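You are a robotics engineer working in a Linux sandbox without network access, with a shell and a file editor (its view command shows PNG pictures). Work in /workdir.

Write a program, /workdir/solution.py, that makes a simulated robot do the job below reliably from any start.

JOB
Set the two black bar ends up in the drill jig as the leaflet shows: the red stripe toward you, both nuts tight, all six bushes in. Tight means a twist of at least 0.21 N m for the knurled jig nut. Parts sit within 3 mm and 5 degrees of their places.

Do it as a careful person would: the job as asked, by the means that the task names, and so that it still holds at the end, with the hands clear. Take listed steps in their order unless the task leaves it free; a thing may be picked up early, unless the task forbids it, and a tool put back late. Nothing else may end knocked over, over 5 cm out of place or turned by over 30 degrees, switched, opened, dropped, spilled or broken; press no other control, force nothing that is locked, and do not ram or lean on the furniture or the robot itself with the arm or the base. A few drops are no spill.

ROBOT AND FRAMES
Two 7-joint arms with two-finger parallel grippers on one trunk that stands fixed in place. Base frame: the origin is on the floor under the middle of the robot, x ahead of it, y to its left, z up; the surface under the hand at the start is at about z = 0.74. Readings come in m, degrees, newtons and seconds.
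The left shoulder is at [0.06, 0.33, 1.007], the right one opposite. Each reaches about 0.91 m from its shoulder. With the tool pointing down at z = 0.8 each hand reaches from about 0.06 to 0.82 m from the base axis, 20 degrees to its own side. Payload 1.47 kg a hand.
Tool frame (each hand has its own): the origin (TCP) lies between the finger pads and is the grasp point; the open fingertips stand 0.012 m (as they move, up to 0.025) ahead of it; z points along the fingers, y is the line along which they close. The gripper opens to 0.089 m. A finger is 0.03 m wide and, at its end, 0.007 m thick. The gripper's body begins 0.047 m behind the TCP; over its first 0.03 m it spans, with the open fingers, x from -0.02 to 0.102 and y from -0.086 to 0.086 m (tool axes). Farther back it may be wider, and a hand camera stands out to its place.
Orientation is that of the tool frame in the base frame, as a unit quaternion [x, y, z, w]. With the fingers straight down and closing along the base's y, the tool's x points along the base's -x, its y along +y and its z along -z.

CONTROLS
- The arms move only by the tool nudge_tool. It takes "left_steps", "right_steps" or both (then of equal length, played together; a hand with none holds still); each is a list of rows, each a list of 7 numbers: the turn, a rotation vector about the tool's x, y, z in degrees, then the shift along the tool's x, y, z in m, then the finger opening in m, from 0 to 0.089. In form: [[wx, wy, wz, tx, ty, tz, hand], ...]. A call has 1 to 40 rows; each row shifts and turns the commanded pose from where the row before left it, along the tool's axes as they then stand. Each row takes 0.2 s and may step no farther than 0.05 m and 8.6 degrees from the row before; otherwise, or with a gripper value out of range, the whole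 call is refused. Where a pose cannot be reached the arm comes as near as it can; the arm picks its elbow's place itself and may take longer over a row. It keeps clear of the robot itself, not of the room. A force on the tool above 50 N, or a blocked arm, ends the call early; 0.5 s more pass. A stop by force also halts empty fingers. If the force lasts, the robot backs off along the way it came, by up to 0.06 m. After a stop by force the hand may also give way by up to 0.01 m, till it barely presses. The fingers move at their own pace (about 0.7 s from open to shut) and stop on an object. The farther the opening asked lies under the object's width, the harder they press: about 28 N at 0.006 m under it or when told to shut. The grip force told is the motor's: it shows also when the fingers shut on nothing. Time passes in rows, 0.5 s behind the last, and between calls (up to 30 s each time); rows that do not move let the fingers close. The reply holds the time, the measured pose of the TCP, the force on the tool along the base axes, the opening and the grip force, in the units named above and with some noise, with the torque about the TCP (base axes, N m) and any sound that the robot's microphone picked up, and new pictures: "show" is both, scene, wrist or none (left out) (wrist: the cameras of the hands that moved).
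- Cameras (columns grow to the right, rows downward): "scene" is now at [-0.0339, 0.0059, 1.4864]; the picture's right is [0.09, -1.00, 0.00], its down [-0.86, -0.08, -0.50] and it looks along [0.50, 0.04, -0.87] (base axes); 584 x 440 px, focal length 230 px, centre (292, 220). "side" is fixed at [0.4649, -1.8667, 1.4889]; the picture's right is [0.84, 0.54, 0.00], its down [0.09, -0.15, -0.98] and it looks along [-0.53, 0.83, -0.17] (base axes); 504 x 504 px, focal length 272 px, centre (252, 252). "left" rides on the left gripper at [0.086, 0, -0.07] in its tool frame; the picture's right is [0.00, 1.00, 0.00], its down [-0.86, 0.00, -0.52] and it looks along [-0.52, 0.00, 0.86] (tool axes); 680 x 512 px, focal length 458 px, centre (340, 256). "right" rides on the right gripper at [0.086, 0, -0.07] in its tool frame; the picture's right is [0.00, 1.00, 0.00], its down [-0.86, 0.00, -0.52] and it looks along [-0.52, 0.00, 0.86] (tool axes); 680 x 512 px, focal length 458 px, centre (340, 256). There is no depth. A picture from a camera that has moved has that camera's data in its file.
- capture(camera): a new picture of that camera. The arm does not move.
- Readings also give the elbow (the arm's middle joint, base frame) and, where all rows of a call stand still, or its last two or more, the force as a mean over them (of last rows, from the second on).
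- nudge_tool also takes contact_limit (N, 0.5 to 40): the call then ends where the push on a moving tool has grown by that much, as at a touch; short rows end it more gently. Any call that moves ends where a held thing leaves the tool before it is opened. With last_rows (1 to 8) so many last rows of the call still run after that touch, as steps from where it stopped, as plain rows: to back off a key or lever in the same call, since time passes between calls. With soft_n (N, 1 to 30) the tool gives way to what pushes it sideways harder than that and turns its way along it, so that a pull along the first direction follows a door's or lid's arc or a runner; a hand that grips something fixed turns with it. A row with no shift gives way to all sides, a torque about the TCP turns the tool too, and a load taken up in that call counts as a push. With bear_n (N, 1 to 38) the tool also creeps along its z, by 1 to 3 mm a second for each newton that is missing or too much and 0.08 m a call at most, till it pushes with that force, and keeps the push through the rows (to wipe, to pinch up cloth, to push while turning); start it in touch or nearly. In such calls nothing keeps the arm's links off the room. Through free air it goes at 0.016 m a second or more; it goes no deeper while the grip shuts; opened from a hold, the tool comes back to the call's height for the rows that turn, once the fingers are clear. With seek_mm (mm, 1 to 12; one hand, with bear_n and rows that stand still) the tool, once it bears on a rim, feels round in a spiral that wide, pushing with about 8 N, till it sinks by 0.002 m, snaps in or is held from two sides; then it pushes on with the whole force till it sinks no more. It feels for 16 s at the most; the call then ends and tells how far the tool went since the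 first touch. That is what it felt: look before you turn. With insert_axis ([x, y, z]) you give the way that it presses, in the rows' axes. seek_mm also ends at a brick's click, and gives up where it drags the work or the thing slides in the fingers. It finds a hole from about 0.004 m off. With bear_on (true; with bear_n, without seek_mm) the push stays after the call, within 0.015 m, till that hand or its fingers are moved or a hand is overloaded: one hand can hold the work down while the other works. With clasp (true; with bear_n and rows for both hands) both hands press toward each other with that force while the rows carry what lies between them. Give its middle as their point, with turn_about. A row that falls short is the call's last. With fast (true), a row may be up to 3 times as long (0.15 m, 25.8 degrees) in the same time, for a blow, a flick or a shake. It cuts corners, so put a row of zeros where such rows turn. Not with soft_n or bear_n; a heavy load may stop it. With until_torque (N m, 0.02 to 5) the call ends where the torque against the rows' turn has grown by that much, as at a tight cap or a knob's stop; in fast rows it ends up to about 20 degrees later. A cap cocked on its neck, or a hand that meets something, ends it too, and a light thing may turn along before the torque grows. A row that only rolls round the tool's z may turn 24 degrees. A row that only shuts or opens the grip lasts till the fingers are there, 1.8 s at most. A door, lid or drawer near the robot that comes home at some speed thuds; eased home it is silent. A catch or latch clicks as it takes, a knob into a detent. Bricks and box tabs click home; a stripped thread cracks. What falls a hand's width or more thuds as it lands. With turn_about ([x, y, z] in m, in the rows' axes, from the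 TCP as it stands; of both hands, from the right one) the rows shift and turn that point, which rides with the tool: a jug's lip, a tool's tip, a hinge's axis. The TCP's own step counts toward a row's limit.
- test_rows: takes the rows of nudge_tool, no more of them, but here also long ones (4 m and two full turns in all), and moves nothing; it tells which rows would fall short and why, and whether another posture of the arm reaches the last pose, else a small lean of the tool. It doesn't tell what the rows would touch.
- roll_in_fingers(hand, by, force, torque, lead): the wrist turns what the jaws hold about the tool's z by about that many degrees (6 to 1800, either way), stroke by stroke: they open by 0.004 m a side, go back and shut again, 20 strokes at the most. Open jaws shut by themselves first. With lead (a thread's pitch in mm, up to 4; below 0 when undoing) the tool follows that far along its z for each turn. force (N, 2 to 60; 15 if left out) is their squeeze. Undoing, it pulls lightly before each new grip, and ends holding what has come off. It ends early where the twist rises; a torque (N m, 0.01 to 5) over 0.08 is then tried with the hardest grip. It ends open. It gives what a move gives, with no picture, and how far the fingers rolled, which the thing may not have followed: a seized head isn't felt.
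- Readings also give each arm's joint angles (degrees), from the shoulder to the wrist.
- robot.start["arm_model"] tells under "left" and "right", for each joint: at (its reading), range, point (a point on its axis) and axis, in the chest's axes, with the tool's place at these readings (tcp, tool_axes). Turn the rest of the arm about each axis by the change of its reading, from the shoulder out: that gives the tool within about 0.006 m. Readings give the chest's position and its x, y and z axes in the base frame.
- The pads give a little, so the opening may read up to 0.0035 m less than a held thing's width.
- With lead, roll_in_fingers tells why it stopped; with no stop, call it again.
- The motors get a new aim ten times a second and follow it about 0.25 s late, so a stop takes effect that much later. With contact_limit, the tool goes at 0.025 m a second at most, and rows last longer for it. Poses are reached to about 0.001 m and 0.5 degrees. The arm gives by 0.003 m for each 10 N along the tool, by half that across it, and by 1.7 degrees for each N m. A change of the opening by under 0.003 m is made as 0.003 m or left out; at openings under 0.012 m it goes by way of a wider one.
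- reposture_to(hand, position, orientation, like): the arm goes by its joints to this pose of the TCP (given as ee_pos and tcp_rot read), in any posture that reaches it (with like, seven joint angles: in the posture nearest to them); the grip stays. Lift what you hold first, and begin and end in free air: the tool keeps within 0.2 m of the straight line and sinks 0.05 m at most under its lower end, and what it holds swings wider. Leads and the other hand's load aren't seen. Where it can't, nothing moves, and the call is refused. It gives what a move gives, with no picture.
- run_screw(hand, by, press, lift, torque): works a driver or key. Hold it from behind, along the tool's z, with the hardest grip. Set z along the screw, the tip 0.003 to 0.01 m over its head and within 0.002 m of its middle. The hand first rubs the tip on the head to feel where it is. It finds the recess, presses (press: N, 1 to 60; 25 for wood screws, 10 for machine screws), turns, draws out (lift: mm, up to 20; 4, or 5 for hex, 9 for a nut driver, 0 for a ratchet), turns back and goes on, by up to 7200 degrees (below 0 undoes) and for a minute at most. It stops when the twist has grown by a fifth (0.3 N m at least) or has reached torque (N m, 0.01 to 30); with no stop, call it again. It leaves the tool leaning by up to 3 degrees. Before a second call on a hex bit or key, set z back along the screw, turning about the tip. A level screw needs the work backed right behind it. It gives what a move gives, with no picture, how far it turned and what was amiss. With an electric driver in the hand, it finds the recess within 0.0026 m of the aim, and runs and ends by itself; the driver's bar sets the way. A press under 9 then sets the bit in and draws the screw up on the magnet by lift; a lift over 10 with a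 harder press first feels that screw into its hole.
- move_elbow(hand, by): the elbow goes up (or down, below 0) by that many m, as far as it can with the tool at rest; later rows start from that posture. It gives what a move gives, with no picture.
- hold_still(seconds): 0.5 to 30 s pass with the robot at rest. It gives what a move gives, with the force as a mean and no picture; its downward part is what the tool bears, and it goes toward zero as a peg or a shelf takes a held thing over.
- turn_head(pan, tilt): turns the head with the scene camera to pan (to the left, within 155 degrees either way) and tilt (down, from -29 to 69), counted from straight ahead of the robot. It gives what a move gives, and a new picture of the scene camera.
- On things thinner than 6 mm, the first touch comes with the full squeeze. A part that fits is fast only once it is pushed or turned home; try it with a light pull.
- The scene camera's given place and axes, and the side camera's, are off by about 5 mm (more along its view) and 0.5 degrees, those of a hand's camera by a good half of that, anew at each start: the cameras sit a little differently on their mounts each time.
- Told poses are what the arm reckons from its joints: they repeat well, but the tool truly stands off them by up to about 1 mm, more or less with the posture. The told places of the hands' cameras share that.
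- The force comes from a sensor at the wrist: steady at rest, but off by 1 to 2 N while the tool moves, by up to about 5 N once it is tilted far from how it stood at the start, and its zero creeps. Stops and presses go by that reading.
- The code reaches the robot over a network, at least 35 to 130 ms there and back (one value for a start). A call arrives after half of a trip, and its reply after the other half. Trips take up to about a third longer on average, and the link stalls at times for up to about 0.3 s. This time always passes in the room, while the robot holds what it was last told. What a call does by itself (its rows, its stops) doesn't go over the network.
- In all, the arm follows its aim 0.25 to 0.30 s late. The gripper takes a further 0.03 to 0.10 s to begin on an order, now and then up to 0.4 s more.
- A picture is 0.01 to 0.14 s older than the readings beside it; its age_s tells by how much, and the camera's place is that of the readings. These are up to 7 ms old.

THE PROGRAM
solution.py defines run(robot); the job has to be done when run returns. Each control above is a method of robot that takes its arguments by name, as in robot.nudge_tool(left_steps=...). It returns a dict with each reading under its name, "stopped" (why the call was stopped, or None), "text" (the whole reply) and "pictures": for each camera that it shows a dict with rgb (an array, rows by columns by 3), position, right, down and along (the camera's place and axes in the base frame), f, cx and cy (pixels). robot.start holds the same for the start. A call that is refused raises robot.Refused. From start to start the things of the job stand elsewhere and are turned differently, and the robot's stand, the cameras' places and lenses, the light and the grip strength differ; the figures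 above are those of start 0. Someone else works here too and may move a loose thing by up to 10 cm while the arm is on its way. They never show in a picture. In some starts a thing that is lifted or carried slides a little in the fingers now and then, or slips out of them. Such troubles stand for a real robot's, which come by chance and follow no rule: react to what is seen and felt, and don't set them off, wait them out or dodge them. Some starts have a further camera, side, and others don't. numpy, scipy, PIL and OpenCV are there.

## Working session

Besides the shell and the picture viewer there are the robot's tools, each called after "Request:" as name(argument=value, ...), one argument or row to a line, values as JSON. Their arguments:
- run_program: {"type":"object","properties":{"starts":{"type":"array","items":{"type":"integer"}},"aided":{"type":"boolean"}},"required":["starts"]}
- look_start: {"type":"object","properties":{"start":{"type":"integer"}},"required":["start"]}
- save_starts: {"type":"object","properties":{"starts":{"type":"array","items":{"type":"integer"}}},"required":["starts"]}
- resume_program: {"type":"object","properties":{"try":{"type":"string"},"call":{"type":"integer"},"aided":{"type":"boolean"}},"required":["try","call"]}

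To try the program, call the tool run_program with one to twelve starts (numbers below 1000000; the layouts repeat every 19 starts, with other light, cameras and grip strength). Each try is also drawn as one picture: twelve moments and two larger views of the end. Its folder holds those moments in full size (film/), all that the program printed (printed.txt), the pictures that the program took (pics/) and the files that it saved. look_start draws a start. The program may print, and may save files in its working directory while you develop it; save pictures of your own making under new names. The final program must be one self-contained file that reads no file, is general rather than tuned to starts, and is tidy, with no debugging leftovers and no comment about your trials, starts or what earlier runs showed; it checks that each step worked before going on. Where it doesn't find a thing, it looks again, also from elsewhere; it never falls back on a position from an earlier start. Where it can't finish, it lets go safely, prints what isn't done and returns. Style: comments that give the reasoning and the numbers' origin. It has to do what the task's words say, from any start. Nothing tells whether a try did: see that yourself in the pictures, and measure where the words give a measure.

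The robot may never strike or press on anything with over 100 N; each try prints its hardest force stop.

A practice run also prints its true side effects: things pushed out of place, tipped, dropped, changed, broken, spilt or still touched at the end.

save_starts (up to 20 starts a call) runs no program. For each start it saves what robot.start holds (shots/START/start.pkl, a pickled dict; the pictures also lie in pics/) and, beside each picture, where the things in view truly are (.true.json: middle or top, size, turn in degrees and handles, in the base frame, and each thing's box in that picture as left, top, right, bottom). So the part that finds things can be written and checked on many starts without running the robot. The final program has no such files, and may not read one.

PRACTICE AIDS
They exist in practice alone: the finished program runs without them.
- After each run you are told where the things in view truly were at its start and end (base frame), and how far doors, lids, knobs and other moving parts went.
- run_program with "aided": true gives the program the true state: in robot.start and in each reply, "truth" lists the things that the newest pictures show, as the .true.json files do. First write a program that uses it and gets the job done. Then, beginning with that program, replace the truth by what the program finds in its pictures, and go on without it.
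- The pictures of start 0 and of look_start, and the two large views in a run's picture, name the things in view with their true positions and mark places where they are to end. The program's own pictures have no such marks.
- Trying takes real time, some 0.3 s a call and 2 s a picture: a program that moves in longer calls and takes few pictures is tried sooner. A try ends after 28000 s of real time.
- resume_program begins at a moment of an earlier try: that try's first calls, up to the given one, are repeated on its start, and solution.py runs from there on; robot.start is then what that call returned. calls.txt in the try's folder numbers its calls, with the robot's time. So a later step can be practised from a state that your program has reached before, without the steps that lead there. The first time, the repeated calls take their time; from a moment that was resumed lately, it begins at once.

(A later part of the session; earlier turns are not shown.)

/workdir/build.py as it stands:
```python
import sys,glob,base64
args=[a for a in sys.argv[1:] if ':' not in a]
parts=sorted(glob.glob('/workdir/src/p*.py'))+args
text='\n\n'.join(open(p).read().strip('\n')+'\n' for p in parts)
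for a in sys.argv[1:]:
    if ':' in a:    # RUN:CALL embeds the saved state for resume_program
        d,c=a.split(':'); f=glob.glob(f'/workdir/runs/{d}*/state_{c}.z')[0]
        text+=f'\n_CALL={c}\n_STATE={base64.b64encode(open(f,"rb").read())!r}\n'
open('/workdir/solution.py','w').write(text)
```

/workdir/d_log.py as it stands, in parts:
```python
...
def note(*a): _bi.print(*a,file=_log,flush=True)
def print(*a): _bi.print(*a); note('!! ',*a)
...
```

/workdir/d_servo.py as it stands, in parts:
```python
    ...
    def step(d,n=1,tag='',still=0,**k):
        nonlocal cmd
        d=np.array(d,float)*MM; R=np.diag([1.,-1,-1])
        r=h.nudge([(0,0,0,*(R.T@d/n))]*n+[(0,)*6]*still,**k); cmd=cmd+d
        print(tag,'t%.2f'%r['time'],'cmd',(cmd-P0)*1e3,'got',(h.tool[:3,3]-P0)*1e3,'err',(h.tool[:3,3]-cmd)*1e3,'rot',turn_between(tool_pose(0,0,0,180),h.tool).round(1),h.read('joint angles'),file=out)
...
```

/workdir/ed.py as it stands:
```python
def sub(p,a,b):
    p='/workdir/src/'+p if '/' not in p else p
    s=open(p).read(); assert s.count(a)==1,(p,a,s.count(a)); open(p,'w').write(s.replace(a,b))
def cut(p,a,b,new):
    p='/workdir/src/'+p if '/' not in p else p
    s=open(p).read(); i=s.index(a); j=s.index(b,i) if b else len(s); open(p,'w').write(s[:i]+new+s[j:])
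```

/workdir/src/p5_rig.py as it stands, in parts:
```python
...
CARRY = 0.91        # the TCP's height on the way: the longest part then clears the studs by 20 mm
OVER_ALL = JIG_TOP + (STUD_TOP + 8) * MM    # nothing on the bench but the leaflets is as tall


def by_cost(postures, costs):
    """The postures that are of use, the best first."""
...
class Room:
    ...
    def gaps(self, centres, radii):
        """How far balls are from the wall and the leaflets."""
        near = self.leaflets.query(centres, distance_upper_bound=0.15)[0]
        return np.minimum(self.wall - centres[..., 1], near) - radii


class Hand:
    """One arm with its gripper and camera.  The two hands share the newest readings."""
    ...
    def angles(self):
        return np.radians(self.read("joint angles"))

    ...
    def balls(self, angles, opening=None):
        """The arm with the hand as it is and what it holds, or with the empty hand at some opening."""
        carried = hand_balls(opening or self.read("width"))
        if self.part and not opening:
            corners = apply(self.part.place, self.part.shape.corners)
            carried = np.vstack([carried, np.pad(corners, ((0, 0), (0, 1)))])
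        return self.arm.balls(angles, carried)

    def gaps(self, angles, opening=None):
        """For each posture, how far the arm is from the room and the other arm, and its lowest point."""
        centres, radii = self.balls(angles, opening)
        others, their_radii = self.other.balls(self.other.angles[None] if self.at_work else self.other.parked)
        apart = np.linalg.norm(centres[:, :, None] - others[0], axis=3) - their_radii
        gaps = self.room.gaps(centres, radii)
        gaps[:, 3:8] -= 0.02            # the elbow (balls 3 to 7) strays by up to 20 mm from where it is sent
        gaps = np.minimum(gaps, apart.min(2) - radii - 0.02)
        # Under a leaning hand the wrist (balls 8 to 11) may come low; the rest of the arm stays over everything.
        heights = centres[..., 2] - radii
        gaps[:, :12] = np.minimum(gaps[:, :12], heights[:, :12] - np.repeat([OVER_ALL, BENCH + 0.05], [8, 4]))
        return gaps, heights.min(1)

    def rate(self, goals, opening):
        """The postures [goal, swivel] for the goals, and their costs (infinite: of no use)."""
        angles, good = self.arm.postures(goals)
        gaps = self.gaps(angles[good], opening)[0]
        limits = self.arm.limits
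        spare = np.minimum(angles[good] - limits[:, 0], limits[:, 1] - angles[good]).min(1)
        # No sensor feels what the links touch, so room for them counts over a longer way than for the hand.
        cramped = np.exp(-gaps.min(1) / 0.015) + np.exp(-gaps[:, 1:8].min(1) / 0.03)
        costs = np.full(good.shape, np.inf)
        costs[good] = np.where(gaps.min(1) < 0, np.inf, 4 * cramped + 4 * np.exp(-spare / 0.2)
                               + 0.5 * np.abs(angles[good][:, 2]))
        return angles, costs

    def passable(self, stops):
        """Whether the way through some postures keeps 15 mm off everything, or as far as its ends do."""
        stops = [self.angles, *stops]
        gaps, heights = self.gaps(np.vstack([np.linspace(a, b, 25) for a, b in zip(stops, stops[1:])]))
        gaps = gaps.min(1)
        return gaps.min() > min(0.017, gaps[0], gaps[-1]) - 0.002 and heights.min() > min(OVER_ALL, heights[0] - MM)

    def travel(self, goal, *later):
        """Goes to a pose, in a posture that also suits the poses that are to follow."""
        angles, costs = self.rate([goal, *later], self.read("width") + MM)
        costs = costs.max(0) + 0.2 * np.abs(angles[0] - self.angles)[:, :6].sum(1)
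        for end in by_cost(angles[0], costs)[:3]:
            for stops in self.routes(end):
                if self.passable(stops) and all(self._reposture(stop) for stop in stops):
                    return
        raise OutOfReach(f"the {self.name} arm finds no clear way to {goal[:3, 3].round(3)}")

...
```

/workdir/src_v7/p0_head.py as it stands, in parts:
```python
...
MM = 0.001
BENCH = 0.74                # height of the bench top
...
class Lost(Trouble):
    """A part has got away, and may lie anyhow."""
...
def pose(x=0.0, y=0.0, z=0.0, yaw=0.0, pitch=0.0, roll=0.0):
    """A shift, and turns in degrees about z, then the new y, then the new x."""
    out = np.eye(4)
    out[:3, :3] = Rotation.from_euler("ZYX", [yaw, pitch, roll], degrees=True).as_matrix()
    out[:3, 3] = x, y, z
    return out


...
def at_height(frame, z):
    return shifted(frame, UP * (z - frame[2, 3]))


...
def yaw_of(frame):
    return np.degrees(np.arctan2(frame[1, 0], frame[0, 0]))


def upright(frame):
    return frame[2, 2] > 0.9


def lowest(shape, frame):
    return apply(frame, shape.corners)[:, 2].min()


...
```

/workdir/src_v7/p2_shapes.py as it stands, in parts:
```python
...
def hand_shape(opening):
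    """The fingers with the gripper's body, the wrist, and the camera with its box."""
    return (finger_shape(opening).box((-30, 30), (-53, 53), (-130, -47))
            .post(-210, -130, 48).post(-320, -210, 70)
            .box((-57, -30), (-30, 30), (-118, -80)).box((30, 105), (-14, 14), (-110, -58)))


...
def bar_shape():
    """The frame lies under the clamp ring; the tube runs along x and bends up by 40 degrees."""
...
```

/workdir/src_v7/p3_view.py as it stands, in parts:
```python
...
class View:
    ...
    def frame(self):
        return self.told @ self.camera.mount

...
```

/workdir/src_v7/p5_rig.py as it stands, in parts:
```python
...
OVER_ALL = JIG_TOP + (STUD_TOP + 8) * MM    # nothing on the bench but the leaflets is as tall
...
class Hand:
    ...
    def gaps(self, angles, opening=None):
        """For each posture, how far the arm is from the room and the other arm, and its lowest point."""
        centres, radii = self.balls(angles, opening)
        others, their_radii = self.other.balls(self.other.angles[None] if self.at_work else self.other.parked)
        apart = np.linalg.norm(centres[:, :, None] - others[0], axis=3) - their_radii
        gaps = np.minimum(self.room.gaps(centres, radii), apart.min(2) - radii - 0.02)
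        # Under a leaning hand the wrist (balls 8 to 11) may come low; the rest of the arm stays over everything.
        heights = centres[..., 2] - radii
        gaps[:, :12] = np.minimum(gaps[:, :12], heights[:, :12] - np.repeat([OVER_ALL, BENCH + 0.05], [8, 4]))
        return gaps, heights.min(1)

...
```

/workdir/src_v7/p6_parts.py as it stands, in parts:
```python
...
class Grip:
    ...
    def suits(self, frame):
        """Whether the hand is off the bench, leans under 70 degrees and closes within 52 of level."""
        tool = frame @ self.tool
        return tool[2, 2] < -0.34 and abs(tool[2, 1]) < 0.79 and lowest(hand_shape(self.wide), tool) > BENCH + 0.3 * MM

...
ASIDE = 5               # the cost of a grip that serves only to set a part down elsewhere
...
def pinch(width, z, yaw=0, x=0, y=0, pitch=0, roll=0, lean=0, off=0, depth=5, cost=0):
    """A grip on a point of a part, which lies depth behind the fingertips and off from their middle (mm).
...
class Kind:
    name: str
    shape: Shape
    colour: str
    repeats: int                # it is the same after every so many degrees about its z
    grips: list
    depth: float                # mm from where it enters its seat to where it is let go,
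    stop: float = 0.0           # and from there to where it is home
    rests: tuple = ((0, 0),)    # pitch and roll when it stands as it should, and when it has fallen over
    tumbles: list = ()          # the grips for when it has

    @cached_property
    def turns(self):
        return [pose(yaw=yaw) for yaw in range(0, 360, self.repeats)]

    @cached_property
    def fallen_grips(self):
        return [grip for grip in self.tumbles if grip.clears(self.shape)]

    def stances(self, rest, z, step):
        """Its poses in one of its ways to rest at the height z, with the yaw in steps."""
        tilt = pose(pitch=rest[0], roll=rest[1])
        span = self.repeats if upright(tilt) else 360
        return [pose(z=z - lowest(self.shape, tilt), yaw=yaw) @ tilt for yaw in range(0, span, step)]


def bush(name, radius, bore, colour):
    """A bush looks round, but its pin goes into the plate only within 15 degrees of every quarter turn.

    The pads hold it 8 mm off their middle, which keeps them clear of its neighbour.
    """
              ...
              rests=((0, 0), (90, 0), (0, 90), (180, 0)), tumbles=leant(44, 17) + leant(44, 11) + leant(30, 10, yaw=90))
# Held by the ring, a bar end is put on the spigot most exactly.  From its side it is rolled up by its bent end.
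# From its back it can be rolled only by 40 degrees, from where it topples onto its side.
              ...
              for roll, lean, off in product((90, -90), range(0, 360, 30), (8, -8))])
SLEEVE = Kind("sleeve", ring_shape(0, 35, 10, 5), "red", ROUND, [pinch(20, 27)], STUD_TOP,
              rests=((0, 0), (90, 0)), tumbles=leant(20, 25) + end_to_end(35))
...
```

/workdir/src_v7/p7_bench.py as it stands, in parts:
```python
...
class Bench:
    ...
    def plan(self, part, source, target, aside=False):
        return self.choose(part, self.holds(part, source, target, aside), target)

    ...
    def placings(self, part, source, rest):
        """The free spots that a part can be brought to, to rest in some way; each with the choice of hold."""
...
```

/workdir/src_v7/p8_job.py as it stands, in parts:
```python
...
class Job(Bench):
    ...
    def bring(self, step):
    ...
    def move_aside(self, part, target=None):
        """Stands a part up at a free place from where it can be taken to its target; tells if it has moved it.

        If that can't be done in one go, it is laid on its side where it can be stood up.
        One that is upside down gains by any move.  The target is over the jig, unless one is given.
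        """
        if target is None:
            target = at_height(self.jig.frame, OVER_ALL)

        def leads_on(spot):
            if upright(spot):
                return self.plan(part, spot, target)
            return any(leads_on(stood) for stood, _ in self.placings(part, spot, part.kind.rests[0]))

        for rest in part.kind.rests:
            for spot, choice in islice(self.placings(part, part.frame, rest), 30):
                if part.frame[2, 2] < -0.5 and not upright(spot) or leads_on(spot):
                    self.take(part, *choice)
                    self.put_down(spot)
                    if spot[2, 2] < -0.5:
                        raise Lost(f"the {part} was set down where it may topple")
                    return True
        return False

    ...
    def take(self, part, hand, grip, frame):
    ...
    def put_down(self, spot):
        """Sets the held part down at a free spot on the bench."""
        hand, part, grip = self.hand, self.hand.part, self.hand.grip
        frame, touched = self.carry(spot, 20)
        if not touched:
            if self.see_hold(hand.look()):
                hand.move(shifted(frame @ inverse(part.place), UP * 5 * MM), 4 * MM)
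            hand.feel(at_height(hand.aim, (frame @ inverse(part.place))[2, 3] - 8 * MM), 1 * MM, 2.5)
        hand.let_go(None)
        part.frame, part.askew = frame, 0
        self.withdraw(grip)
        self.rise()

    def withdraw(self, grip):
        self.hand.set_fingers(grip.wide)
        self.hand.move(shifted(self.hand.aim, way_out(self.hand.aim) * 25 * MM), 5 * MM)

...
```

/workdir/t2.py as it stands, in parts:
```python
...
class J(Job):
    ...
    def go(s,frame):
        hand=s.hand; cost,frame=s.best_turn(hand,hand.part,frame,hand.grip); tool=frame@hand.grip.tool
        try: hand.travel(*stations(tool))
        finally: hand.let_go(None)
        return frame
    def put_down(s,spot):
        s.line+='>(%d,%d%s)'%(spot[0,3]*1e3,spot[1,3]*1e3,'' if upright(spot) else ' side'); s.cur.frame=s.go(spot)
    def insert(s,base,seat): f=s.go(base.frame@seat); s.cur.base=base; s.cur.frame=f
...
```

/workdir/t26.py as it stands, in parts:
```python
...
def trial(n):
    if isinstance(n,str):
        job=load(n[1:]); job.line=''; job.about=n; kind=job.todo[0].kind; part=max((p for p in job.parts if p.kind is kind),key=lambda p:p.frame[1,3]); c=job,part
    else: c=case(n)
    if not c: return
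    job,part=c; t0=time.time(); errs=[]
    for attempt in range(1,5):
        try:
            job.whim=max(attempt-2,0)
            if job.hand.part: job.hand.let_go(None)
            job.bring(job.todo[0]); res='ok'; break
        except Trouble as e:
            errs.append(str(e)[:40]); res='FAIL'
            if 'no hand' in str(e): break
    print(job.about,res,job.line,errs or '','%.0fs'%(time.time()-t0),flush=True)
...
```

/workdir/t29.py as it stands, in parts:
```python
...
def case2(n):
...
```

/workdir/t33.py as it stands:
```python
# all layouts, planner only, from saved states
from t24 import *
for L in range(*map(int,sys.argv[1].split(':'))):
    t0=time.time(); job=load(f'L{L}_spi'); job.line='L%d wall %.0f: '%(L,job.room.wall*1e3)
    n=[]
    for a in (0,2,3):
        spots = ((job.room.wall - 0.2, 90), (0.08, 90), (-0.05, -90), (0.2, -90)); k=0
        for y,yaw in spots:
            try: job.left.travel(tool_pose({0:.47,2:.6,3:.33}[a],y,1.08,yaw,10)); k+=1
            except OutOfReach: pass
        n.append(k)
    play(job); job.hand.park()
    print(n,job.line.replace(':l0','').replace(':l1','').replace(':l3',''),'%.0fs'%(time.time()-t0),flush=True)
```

```bash
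cd /workdir && python3 - <<'E'
from ed import *
sub('p6_parts.py',"""    tumbles: list = ()          # the grips for when it has
""","""    tumbles: list = ()          # the grips for when it has
    rocks: tuple = ()           # pitch and roll from which it rocks upright by itself
""")
sub('p6_parts.py',"""        return [pose(z=z - lowest(self.shape, tilt), yaw=yaw) @ tilt for yaw in range(0, span, step)]
""","""        return [pose(z=z - lowest(self.shape, tilt), yaw=yaw) @ tilt for yaw in range(0, span, step)]

    def settled(self, frame):
        \"\"\"Its pose once it has been let go on the bench in some pose.\"\"\"
        standing = pose(*frame[:2, 3], yaw=yaw_of(frame)) @ self.stances(self.rests[0], BENCH, 360)[0]
        return standing if upright(frame) else frame
""")
cut('p6_parts.py',"# Held by the ring, a bar end","SLEEVE = ","""# Held by the ring, a bar end is put on the spigot most exactly.  Held by the tube, it can be rolled by 66 degrees
# before a finger meets the bench: from its back onto its side, or from its side to 20 degrees off upright,
# which is past its tipping point at 35.  Held by the bent end, it can be rolled all the way, if the arm has room.
BAR = Kind("bar end", bar_shape(), "black", 360,
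           [grip for yaw in (0, 180) for grip in (pinch(32.6, 11, yaw), pinch(22, 10, yaw, x=60, cost=ASIDE))], 22,
           rests=((1.3, 0), (3.6, 85.7), (3.6, -85.7), (-8, 140), (-10, 180)), rocks=((4.3, 20), (4.3, -20)),
           tumbles=[pinch(22, 12.5, yaw, x=x, roll=roll, cost=ASIDE + abs(x - 60) / 20)
                    for x, yaw, roll in product((35, 60, 80), (0, 180), range(0, 360, 30))]
           + [pinch(22, 12.5, yaw, x=34, roll=roll, depth=3, cost=ASIDE) for yaw in (0, 180) for roll in (53, -53)]
           + [pinch(22, 33, x=122, pitch=-40.5, roll=roll, lean=lean, off=off, cost=ASIDE)
              for roll, lean, off in product((90, -90), range(0, 360, 30), (8, -8))])
""")
sub('p8_job.py',"""        if target is None:
            target = at_height(self.jig.frame, OVER_ALL)

        def leads_on(spot):
            if upright(spot):
                return self.plan(part, spot, target)
            return any(leads_on(stood) for stood, _ in self.placings(part, spot, part.kind.rests[0]))

        for rest in part.kind.rests:
""","""        kind = part.kind
        if target is None:
            target = at_height(self.jig.frame, OVER_ALL)
        stands = kind.rests[:1] if upright(part.frame) else kind.rocks + kind.rests[:1]

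        def leads_on(spot):
            if upright(spot):
                return self.plan(part, kind.settled(spot), target)
            return any(leads_on(stood) for rest in stands for stood, _ in self.placings(part, spot, rest))

        for rest in stands + kind.rests[1:]:
""")
sub('p8_job.py',"""        part.frame, part.askew = frame, 0
        self.withdraw(grip)""","""        part.frame, part.askew = part.kind.settled(frame), 0
        self.withdraw(grip)""")
E
cat > t35.py <<'E'
from lib import *
G=[g for g in BAR.fallen_grips]
for rest in BAR.rests[1:2]:
  for to in BAR.rocks+BAR.rests[:1]:
    A=BAR.stances(rest,BENCH,360)[0]; B=BAR.stances(to,BENCH,360)[0]
    for i,g in enumerate(G):
        lo=[(lowest(hand_shape(g.wide),F@g.tool)-BENCH)*1e3 for F in (A,B)]
        if min(lo)>-1.5 and max((F@g.tool)[2,2] for F in (A,B))<-.3: print(to,i,np.round(lo,1),[round(np.degrees(np.arccos(-(F@g.tool)[2,2]))) for F in (A,B)],g.suits(A),g.suits(B))
E
python3 t35.py
```

```text
(4.3, 20) 61 [ 0.2 -0.2] [33, 33] False False
(4.3, 20) 62 [ 0.2 -0.2] [33, 33] False False
(4.3, 20) 74 [1.3 1.3] [30, 55] True True
(4.3, 20) 85 [1.3 1.3] [30, 55] True True
(4.3, 20) 87 [0.5 7.9] [60, 50] True True
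(1.3, 0) 87 [0.5 4.1] [60, 57] True True
```

```bash
cd /workdir && python3 - <<'E'
from ed import *
sub('p6_parts.py',"rocks=((4.3, 20), (4.3, -20))","rocks=((4.5, 22), (4.5, -22))")
sub('p6_parts.py',"for roll in (53, -53)","for roll in (54, -54)")
sub('p6_parts.py',"rolled by 66","rolled by 64")
sub('p6_parts.py',"to 20 degrees off","to 22 degrees off")
sub('p6_parts.py',"product((90, -90), range(0, 360, 30), (8, -8))","product((90, -90), range(0, 360, 15), (8, -8))")
E
python3 t35.py; export OPENBLAS_NUM_THREADS=1; (timeout 560 python3 t29.py 0:76:2 > o1.txt 2>&1 & timeout 560 python3 t29.py 1:76:2 > o2.txt 2>&1; wait); cat o1.txt o2.txt | sort -n > mc_bar.txt; wc -l mc_bar.txt; grep -c ' ok ' mc_bar.txt; grep -v ' ok ' mc_bar.txt | cut -c1-330; grep ' ok ' mc_bar.txt | grep -v 'ok  bar:.L32>([0-9,-]*) bar:.[0-9] ' | cut -c1-200; cat e_hem.py
```

```text
(4.5, 22) 61 [0.5 0.2] [32, 32] True False
(4.5, 22) 62 [0.5 0.2] [32, 32] True False
(4.5, 22) 84 [1.3 1.6] [30, 54] True True
(4.5, 22) 104 [1.3 1.6] [30, 54] True True
(4.5, 22) 106 [0.7 5.1] [45, 50] True True
(4.5, 22) 108 [0.5 7.4] [60, 49] True True
(1.3, 0) 108 [0.5 4.1] [60, 57] True True
69 mc_bar.txt
59
5 L5 (3.6, 85.7) (340,365) yaw 19 gap 75 FAIL  ['the left arm finds no clear way to [0.41', 'the left arm finds no clear way to [0.41', 'the left arm finds no clear way to [0.41', 'the left arm finds no clear way to [0.41'] 10s
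6 L6 (3.6, -85.7) (468,355) yaw -4 gap 97 FAIL  bar:lL30>(520,360) bar:lL54>(640,320 side) bar:rL60>(700,-139) bar:rL49>(640,320 side) bar:rL60>(700,-139) ['no hand can take the bar end'] 36s
13 L13 (3.6, -85.7) (479,301) yaw 27 gap 24 FAIL  bar:lL31>(500,240 side) ['the left arm finds no clear way to [0.40', 'the left arm finds no clear way to [0.40', 'the left arm finds no clear way to [0.40', 'the left arm finds no clear way to [0.40'] 49s
15 L15 (3.6, -85.7) (552,352) yaw -154 gap 63 FAIL  bar:rL30>(660,-119) bar:rL50>(660,280 side) bar:rL45>(660,-119) bar:rL50>(660,280 side) bar:rL45>(660,-119) ['no hand can take the bar end'] 24s
16 L16 (3.6, -85.7) (546,272) yaw -136 gap 39 FAIL  bar:rL30>(680,-59) bar:rL54>(620,260 side) bar:rL30>(680,-59) bar:rL54>(620,260 side) bar:rL30>(680,-59) ['no hand can take the bar end'] 33s
37 L18 (3.6, -85.7) (433,448) yaw 23 gap 35 FAIL  bar:lL6>(600,-59 side) bar:rL30>(620,-59) bar:rL54>(400,400 side) bar:rL30>(620,-59) bar:rL54>(400,400 side) ['no hand can take the bar end'] 45s
43 L5 (3.6, 85.7) (474,381) yaw -148 gap 40 FAIL  bar:lL30>(400,320) bar:lL54>(340,340 side) bar:lL30>(400,320) bar:lL54>(340,340 side) bar:lL30>(400,320) nip:r w23 lean0 cost-6.8 drag(-10,10) nip:l w23 lean10 cost-6.5 drag(-10,38) ['the bar end was hemmed in, and has been ', 'the bar end was hemmed in, and has been ', 'no hand 
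51 L13 (3.6, -85.7) (466,357) yaw -76 gap 28 FAIL  bar:lL30>(640,-19) bar:lL54>(660,260 side) bar:lL30>(640,-19) bar:lL54>(660,260 side) bar:lL30>(640,-19) ['no hand can take the bar end'] 30s
56 L18 (3.6, -85.7) (545,416) yaw -146 gap 27 FAIL  bar:rL30>(620,-59) bar:rL54>(400,400 side) bar:rL30>(620,-59) bar:rL54>(400,400 side) bar:rL30>(620,-59) ['no hand can take the bar end'] 36s
62 L5 (3.6, -85.7) (382,335) yaw -110 gap 32 FAIL  bar:lL45>(340,320) bar:lL50>(300,320 side) bar:lL45>(340,320) bar:lL50>(300,320 side) bar:lL45>(340,320) nip:l w23 lean10 cost-6.5 drag(24,6) ['the bar end was hemmed in, and has been ', 'no hand can take the bar end'] 32s
0 L0 (3.6, -85.7) (477,344) yaw -97 gap 5 ok  bar:lL6>(320,80 side) bar:lL30>(340,100) bar:l2  13s
1 L1 (3.6, -85.7) (578,441) yaw -166 gap 37 ok  bar:lL30>(480,300) bar:l2  5s
2 L2 (3.6, 85.7) (542,-78) yaw -143 gap 64 ok  bar:lL30>(620,320) bar:l2  2s
3 L3 (3.6, 85.7) (487,-103) yaw 57 gap 4 ok  bar:lL6>(640,220 side) bar:lL30>(640,300) bar:l2  11s
4 L4 (3.6, -85.7) (522,368) yaw -141 gap 88 ok  bar:lL30>(480,280) bar:lL54>(380,260 side) bar:lL30>(480,280) bar:lL54>(380,260 side) bar:lL30>(480,280) nip:l w23 lean10 cost-6.5 drag(20,34) bar:l2 ['
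7 L7 (3.6, -85.7) (471,330) yaw 108 gap 28 ok  bar:lL31>(460,-99 side) bar:lL30>(460,-99) bar:l2  15s
8 L8 (3.6, 85.7) (498,-7) yaw -46 gap 18 ok  bar:rL45>(660,-59) bar:r0  3s
9 L9 (3.6, 85.7) (470,314) yaw -6 gap 64 ok  bar:lL30>(500,280) bar:l0  2s
10 L10 (3.6, 85.7) (599,407) yaw 121 gap 39 ok  bar:lL6>(500,300 side) bar:lL30>(600,300) bar:l2  11s
11 L11 (3.6, -85.7) (518,-224) yaw 53 gap 16 ok  bar:lL30>(620,-119) bar:r2  4s
12 L12 (3.6, -85.7) (549,-57) yaw 125 gap 56 ok  bar:lL45>(500,-19) bar:l2  4s
14 L14 (3.6, -85.7) (469,468) yaw -10 gap 112 ok  bar:lL30>(320,400) bar:l2  4s
17 L17 (3.6, 85.7) (519,378) yaw -139 gap 48 ok  bar:lL30>(600,260) bar:l2  2s
18 L18 (3.6, -85.7) (449,-134) yaw -152 gap 12 ok  bar:lL6>(580,-39 side) bar:lL30>(560,-59) bar:r2  14s
19 L0 (3.6, 85.7) (421,-110) yaw 111 gap 35 ok  bar:rL30>(500,-59) bar:rL54>(420,-39 side) bar:rL30>(500,-59) bar:rL54>(420,-39 side) bar:rL30>(500,-59) nip:l w23 lean0 cost-6.8 drag(10,-38) bar:l0 ['
20 L1 (3.6, 85.7) (487,-88) yaw -4 gap 47 ok  bar:rL30>(540,-59) bar:rL54>(540,-59 side) bar:lL45>(580,240) bar:l2  15s
21 L2 (3.6, 85.7) (603,389) yaw -132 gap 79 ok  bar:lL30>(620,320) bar:l2  2s
22 L3 (3.6, 85.7) (641,-133) yaw -58 gap 47 ok  bar:lL26>(480,280 side) bar:lL30>(640,300) bar:l2  12s
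23 L4 (3.6, 85.7) (522,379) yaw -124 gap 81 ok  bar:lL30>(480,280) bar:l2  2s
24 L5 (3.6, -85.7) (440,-190) yaw -156 gap 45 ok  bar:lL6>(580,-39 side) bar:rL30>(580,-59) bar:r2  11s
25 L6 (3.6, -85.7) (532,-135) yaw 0 gap 46 ok  bar:lL6>(560,-119 side) bar:rL30>(560,-119) bar:r2  16s
26 L7 (3.6, -85.7) (609,-151) yaw -67 gap 18 ok  bar:rL30>(460,-119) bar:r0  3s
27 L8 (3.6, 85.7) (537,512) yaw -24 gap 67 ok  bar:lL30>(640,360) bar:l2  2s
28 L9 (3.6, -85.7) (397,367) yaw -136 gap 26 ok  bar:lL30>(500,280) bar:lL54>(600,280 side) bar:lL30>(500,280) bar:lL54>(600,280 side) bar:lL30>(500,280) nip:l w23 lean10 cost-6.5 drag(42,42) bar:l2 [
29 L10 (3.6, -85.7) (492,-122) yaw 46 gap 55 ok  bar:lL6>(520,280 side) bar:lL30>(580,-99) bar:r0  15s
30 L11 (3.6, -85.7) (580,-183) yaw -78 gap 15 ok  bar:lL31>(640,-99 side) bar:rL30>(620,-119) bar:r2  13s
31 L12 (3.6, 85.7) (400,451) yaw 63 gap 28 ok  bar:lL6>(420,340 side) bar:lL30>(500,400) bar:l0  11s
32 L13 (3.6, -85.7) (430,-175) yaw -112 gap 6 ok  bar:lL6>(580,-99 side) bar:rL30>(600,-99) bar:r2  11s
33 L14 (3.6, 85.7) (518,-79) yaw -148 gap 70 ok  bar:rL45>(460,-19) bar:r2  2s
34 L15 (3.6, 85.7) (580,-173) yaw -116 gap 26 ok  bar:rL30>(660,-99) bar:r0  2s
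35 L16 (3.6, 85.7) (589,-129) yaw -33 gap 33 ok  bar:rL30>(620,220) bar:l2  2s
36 L17 (3.6, 85.7) (519,-100) yaw -114 gap 35 ok  bar:lL30>(600,260) bar:l0  2s
38 L0 (3.6, 85.7) (519,-92) yaw 178 gap 68 ok  bar:rL30>(500,-59) bar:rL54>(420,-39 side) bar:rL30>(500,-59) bar:rL54>(420,-39 side) bar:rL30>(500,-59) nip:l w23 lean0 cost-6.8 drag(10,-38) bar:l0 ['t
39 L1 (3.6, -85.7) (494,408) yaw 82 gap 82 ok  bar:lL6>(460,260 side) bar:lL30>(480,300) bar:l2  12s
40 L2 (3.6, 85.7) (612,397) yaw -111 gap 64 ok  bar:lL30>(620,320) bar:l2  2s
41 L3 (3.6, 85.7) (365,354) yaw -50 gap 42 ok  bar:lL45>(520,320) bar:l0  3s
42 L4 (3.6, -85.7) (566,305) yaw 33 gap 39 ok  bar:lL30>(480,280) bar:lL54>(380,260 side) bar:lL30>(480,280) bar:lL54>(380,260 side) bar:lL30>(480,280) nip:l w23 lean10 cost-6.5 drag(20,34) bar:l2 ['t
44 L6 (3.6, 85.7) (536,-194) yaw 121 gap 14 ok  bar:rL30>(600,-139) bar:r2  3s
45 L7 (3.6, -85.7) (476,260) yaw -176 gap 3 ok  bar:lL30>(460,-99) bar:l2  4s
46 L8 (3.6, -85.7) (511,479) yaw -97 gap 12 ok  bar:lL30>(540,480) bar:l2  5s
47 L9 (3.6, -85.7) (358,313) yaw -11 gap 6 ok  bar:lL30>(500,280) bar:lL54>(600,280 side) bar:lL30>(500,280) bar:lL54>(600,280 side) bar:lL30>(500,280) nip:l w23 lean10 cost-6.5 drag(42,42) bar:l2 ['t
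48 L10 (3.6, 85.7) (440,-126) yaw -125 gap 36 ok  bar:lL6>(440,-39 side) bar:rL45>(420,-39) bar:r0  12s
49 L11 (3.6, -85.7) (462,-175) yaw -123 gap 4 ok  bar:lL6>(640,-99 side) bar:rL30>(620,-119) bar:r2  13s
50 L12 (3.6, 85.7) (387,462) yaw 40 gap 9 ok  bar:lL45>(500,400) bar:l0  3s
52 L14 (3.6, 85.7) (458,391) yaw -161 gap 28 ok  bar:lL30>(480,340) bar:l2  2s
53 L15 (3.6, -85.7) (477,-185) yaw 108 gap 7 ok  bar:lL6>(620,-99 side) bar:rL30>(560,-119) bar:r0  14s
54 L16 (3.6, 85.7) (595,-96) yaw 31 gap 24 ok  bar:lL6>(560,220 side) bar:lL30>(620,220) bar:l2 ['the left arm finds no clear way to [0.42', 'the left arm finds no clear way to [0.42', 'the left arm f
55 L17 (3.6, -85.7) (564,372) yaw 177 gap 70 ok  bar:lL45>(700,-79) bar:r0  10s
57 L0 (3.6, -85.7) (497,313) yaw 141 gap 3 ok  bar:lL30>(340,100) bar:l2  3s
58 L1 (3.6, -85.7) (534,-122) yaw 97 gap 28 ok  bar:lL30>(520,-59) bar:r2  4s
59 L2 (3.6, -85.7) (639,430) yaw 67 gap 91 ok  bar:lL6>(500,320 side) bar:lL30>(600,400) bar:l2  20s
60 L3 (3.6, 85.7) (429,-164) yaw -3 gap 13 ok  bar:rL30>(640,300) bar:l2  4s
61 L4 (3.6, -85.7) (523,-105) yaw -18 gap 29 ok  bar:lL6>(440,260 side) bar:lL30>(480,280) bar:lL54>(380,260 side) bar:lL30>(480,280) bar:lL54>(380,260 side) nip:l w22 lean0 cost-7.0 drag(20,34) bar:l
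64 L7 (3.6, -85.7) (502,372) yaw -50 gap 63 ok  bar:lL6>(460,-99 side) bar:lL30>(460,-99) bar:l2  14s
66 L9 (3.6, 85.7) (437,344) yaw 170 gap 67 ok  bar:lL30>(500,280) bar:l2  2s
68 L11 (3.6, -85.7) (515,-237) yaw -170 gap 2 ok  bar:lL6>(640,-99 side) bar:rL30>(620,-119) bar:r2  12s
70 L13 (3.6, -85.7) (434,-196) yaw 1 gap 41 ok  bar:lL30>(600,-99) bar:r2  3s
72 L15 (3.6, -85.7) (556,361) yaw -102 gap 21 ok  bar:lL45>(580,360) bar:l2  6s
74 L17 (3.6, -85.7) (558,344) yaw -90 gap 38 ok  bar:lL45>(700,-79) bar:r0  5s
# dev test of the recovery: sets some parts down hard by the jig or the block
_bring=Job.bring; _done=set(); _rng=[None]; _SEED=1
_CHANCE={'bridge plate':.8,'small bush':.5,'middle bush':.3,'large bush':.3,'washer':.3,'nut':.25,'sleeve':.25,'saddle':.2,'spigot':.2}
def bring(self,step):
    if _rng[0] is None: _rng[0]=np.random.default_rng([_SEED,int(abs(self.jig.frame[0,3]*1e3)),int(abs(self.jig.frame[1,3]*1e3))])
    r=_rng[0]; kind=step.kind; mine=[p for p in self.parts if p.kind is kind]
    if id(step) in _done or not mine: return _bring(self,step)
    _done.add(id(step))
    if r.random()>_CHANCE.get(kind.name,0): return _bring(self,step)
    part=max(mine,key=lambda p:p.frame[1,3]); O=self.obstacles(part,self.jig.frame,1); tree=cKDTree(O); target=(self.plate if kind in BUSHES else self.jig).frame@step.seat
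    if kind is PLATE:
        for _ in range(3000):
            shift=np.r_[r.uniform(-.08,.08,2),0]; sk=part.skin[::20]; g=tree.query(np.linspace(sk,sk+shift,12))[0].min(1)
            if .003<g[-1]<.008 and g.min()>.003 and not self.plan(part,shifted(part.frame,shift),target):
                note('== HEM',step,(shift*1e3).round()); self.ways_to_drag=lambda p:[shift]
                try: self.drag_out(part)
                finally: del self.ways_to_drag
                raise Lost('test: slid')
        return _bring(self,step)
    rest=kind.rests[0 if kind is WASHER or r.random()<.2 else 1]; H=None; n=0
    for _ in range(20000):
        th=self.jig if r.random()<.7 else self.block; c=apply(th.frame,np.r_[r.uniform(-.09,.09),r.uniform(-.22,.22),0])*(1,1,0)
        F=shifted(pose(yaw=r.uniform(0,360))@kind.stances(rest,BENCH,360)[0],c); sk=apply(F,kind.shape.skin[::5])
        if not(.001<th.outside(sk).min()<.005 and tree.query(sk)[0].min()>.001 and self.room.area[np.linalg.norm(MAP-c,axis=2)<.025].all()): continue
        n+=1
        if n>25: break
        if n<18 and self.holds(part,F,kind.stances(kind.rests[0],BENCH,360)[0],True): continue
        H=H or self.holds(part,part.frame,shifted(F,UP*.02),True)
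        for h in (.012,.022,.035):
            choice=self.choose(part,H,shifted(F,UP*h))
            if choice:
                note('== HEM',step,(sk.mean(0)*1e3).round(),h,n); self.take(part,*choice); self.carry(shifted(F,UP*h),0)
                self.hand.let_go(None); self.withdraw(choice[1]); raise Lost('test: set down')
    return _bring(self,step)
Job.bring=bring
```

```bash
cd /workdir && python3 - <<'E'
from ed import *
sub('p6_parts.py',"rocks=((4.5, 22), (4.5, -22))","rocks=((4.6, 23), (4.6, -23))")
sub('p6_parts.py',"rolled by 64","rolled by 63")
sub('p6_parts.py',"to 22 degrees off","to 23 degrees off")
sub('/workdir/t2.py',"s.cur.frame=s.go(spot)","s.cur.frame=s.cur.kind.settled(s.go(spot))")
sub('/workdir/t26.py',"str(e)[:40]","str(e)[-24:]")
E
python3 t35.py | head -2; export OPENBLAS_NUM_THREADS=1; (timeout 560 python3 t29.py 0:114:2 > o1.txt 2>&1 & timeout 560 python3 t29.py 1:114:2 > o2.txt 2>&1; wait); cat o1.txt o2.txt | sort -n > mc_bar.txt; wc -l mc_bar.txt; grep -c ' ok ' mc_bar.txt; grep -v ' ok ' mc_bar.txt | cut -c1-330 | head; grep ' ok ' mc_bar.txt | grep -v 'ok  bar:.L32>([0-9,-]*) bar:.[0-9] ' | cut -c1-200 | head -20
```

```text
(4.6, 23) 61 [0.5 0.6] [32, 31] True True
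(4.6, 23) 62 [0.5 0.6] [32, 31] True True
114 mc_bar.txt
113
62 L5 (3.6, -85.7) (382,335) yaw -110 gap 32 FAIL  ['y to [0.395 0.349 0.91 ]', 'y to [0.395 0.349 0.91 ]', 'y to [0.395 0.349 0.91 ]', 'y to [0.395 0.349 0.91 ]'] 12s
2 L2 (3.6, 85.7) (542,-78) yaw -143 gap 64 ok  bar:lL30>(620,320) bar:l2  2s
6 L6 (3.6, -85.7) (468,355) yaw -4 gap 97 ok  bar:lL30>(520,360) bar:l2  5s
8 L8 (3.6, 85.7) (498,-7) yaw -46 gap 18 ok  bar:rL45>(660,-59) bar:r0  2s
10 L10 (3.6, 85.7) (599,407) yaw 121 gap 39 ok  bar:lL6>(500,300 side) bar:lL32>(500,300) bar:l2  10s
13 L13 (3.6, -85.7) (479,301) yaw 27 gap 24 ok  bar:lL6>(640,260 side) bar:lL32>(480,300) bar:l2  11s
14 L14 (3.6, -85.7) (469,468) yaw -10 gap 112 ok  bar:lL30>(320,400) bar:l2  4s
15 L15 (3.6, -85.7) (552,352) yaw -154 gap 63 ok  bar:rL30>(660,-119) bar:r2  4s
17 L17 (3.6, 85.7) (519,378) yaw -139 gap 48 ok  bar:lL30>(600,260) bar:l2  2s
21 L2 (3.6, 85.7) (603,389) yaw -132 gap 79 ok  bar:lL30>(620,320) bar:l2  2s
26 L7 (3.6, -85.7) (609,-151) yaw -67 gap 18 ok  bar:rL30>(460,-119) bar:r0  3s
30 L11 (3.6, -85.7) (580,-183) yaw -78 gap 15 ok  bar:lL31>(640,-99 side) bar:rL32>(620,-119) bar:r0  16s
35 L16 (3.6, 85.7) (589,-129) yaw -33 gap 33 ok  bar:rL30>(620,220) bar:l2  2s
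37 L18 (3.6, -85.7) (433,448) yaw 23 gap 35 ok  bar:lL6>(600,-59 side) bar:rL30>(620,-59) bar:r2  23s
40 L2 (3.6, 85.7) (612,397) yaw -111 gap 64 ok  bar:lL30>(620,320) bar:l2  2s
41 L3 (3.6, 85.7) (365,354) yaw -50 gap 42 ok  bar:lL45>(520,320) bar:l2  4s
43 L5 (3.6, 85.7) (474,381) yaw -148 gap 40 ok  bar:lL30>(460,360) bar:l0  3s
47 L9 (3.6, -85.7) (358,313) yaw -11 gap 6 ok  bar:lL30>(500,280) bar:l0  3s
52 L14 (3.6, 85.7) (458,391) yaw -161 gap 28 ok  bar:lL30>(480,340) bar:l2  2s
57 L0 (3.6, -85.7) (497,313) yaw 141 gap 3 ok  bar:lL45>(340,-19) bar:l2  3s
60 L3 (3.6, 85.7) (429,-164) yaw -3 gap 13 ok  bar:rL45>(520,320) bar:l2  3s
```

```bash
cd /workdir && cat > t36.py <<'E'
from t29 import *
job,part=case2(int(sys.argv[1]))
_p=Hand.passable; R=[]
def p(self,stops):
    ok=_p(self,stops); S=[self.angles,*stops]
    g,h=self.gaps(np.vstack([np.linspace(a,b,25) for a,b in zip(S,S[1:])]))
    i=np.unravel_index(g.argmin(),g.shape); R.append((ok,len(stops),round(g.min()*1e3,1),[int(x) for x in i],round(g[0].min()*1e3,1),round(g[-1].min()*1e3,1),round(h.min(),3),np.degrees(stops[-1]).round())); return ok
Hand.passable=p
try: job.bring(job.todo[0])
except Trouble as e: print(e)
print(len(R),OVER_ALL)
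for r in sorted(R,key=lambda r:-r[2])[:5]: print(*r)
E
python3 t36.py 62
```

```text
the left arm finds no clear way to [0.395 0.349 0.91 ]
64 0.839
True 1 77.9 [0, 0] 77.9 77.9 0.882 [-21. -39.   0. 120.   0.  99.  99.]
False 2 10.5 [37, 4] 77.9 35.1 0.874 [  44.    3.  -40.  124.  -10.   84. -102.]
False 2 10.5 [37, 4] 77.9 35.1 0.874 [  44.    3.  -40.  124.  -10.   84. -102.]
False 2 10.5 [37, 4] 77.9 35.1 0.874 [  44.    3.  -40.  124.  -10.   84. -102.]
False 3 10.5 [62, 4] 77.9 35.1 0.874 [  44.    3.  -40.  124.  -10.   84. -102.]
```

```bash
cd /workdir && python3 - <<'E'
from ed import *
sub('p5_rig.py',"""        gaps = self.room.gaps(centres, radii)
        gaps[:, 3:8] -= 0.02            # the elbow (balls 3 to 7) strays by up to 20 mm from where it is sent
        gaps = np.minimum(gaps, apart.min(2) - radii - 0.02)
""","""        gaps = np.minimum(self.room.gaps(centres, radii), apart.min(2) - radii - 0.02)
""")
cut('p5_rig.py',"        # No sensor feels what","        return angles, costs","""        least, elbow = gaps.min(1), gaps[:, ELBOW].min(1)
        cramped = np.exp(-least / 0.015) + np.exp(-elbow / 0.04) + np.exp(-spare / 0.2)
        costs = np.full(good.shape, np.inf)
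        costs[good] = np.where((least > 0) & (elbow > STRAY), 4 * cramped + 0.5 * np.abs(angles[good][:, 2]), np.inf)
""")
cut('p5_rig.py','        """Whether the way through some postures','    def travel','''        """Whether the way through some postures keeps 15 mm off everything and the elbow 25, or as its ends do."""
        stops = [self.angles, *stops]
        gaps, heights = self.gaps(np.vstack([np.linspace(a, b, 25) for a, b in zip(stops, stops[1:])]))
        return heights.min() > min(OVER_ALL, heights[0] - MM) and all(
            least.min() > min(wanted, least[0] - 2 * MM, least[-1] - 2 * MM)
            for least, wanted in ((gaps.min(1), 15 * MM), (gaps[:, ELBOW].min(1), STRAY + 5 * MM)))

''')
sub('p5_rig.py',"""is as tall
""","""is as tall
ELBOW = slice(1, 8)     # of the balls that enclose an arm, those from the upper arm to the forearm
STRAY = 20 * MM         # the arm places its elbow itself, up to so far from where it is asked to
""")
E
python3 t36.py 62 | head -3; awk 'length>120' src/*.py; export OPENBLAS_NUM_THREADS=1; (python3 t33.py 0:19:2 > o1.txt 2>&1 & python3 t33.py 1:19:2 > o2.txt 2>&1; wait); cat o1.txt o2.txt | wc -l; cat o1.txt o2.txt | grep -v '^\[4, 3, 4\][^[]*$'
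```

```text
5 0.839
True 1 77.9 [0, 0] 77.9 77.9 0.882 [-21. -39.   0. 120.   0.  99.  99.]
True 1 44.5 [0, 1] 44.5 68.5 0.841 [  43.   15.  -40.  112.   -1.   86. -120.]
19
```

```bash
cd /workdir && cat >> d_log.py <<'E'
_call=Hand.call; _least=[9,0]
def _lcall(self,control,**a):
    try: return _call(self,control,**a)
    finally:
        c,r=self.balls(self.angles[None],.03); g=self.room.gaps(c,r)[0,:13]
        if g.min()<.022: note('   TIGHT ball',g.argmin(),'%.0f'%(g.min()*1e3),'call',_n[0])
Hand.call=_lcall
E
cat > e_roll.py <<'E'
# dev test of the recovery: lays the bar ends on their sides
_bring=Job.bring; _count={}; _rng=[None]
def _bring_laid(self,step):
    if _rng[0] is None: _rng[0]=np.random.default_rng(int(abs(self.jig.frame[0,3]*1e6)))
    r=_rng[0]; mine=[p for p in self.parts if p.kind is BAR]
    if step.kind is SLEEVE: self.todo[1:]=[]; return
    if step.kind is BAR and mine and _count.get(id(step),0)<2:
        part=max(mine,key=lambda p:p.frame[1,3])
        if not upright(part.frame):
            for _ in range(3):
                if not upright(part.frame): self.move_aside(part,self.jig.frame@step.seat)
        _count[id(step)]=_count.get(id(step),0)+1
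        for sign in r.permutation([1,-1]):
            options=list(islice(self.placings(part,part.frame,(5.7,70*sign)),25))
            if options and upright(part.frame):
                spot,choice=options[r.integers(len(options))]; note('== LAY')
                self.take(part,*choice); self.put_down(spot); raise Lost('test')
    return _bring(self,step)
Job.bring=_bring_laid
E
python3 build.py d_log.py e_roll.py
```

```text
(no output)
```

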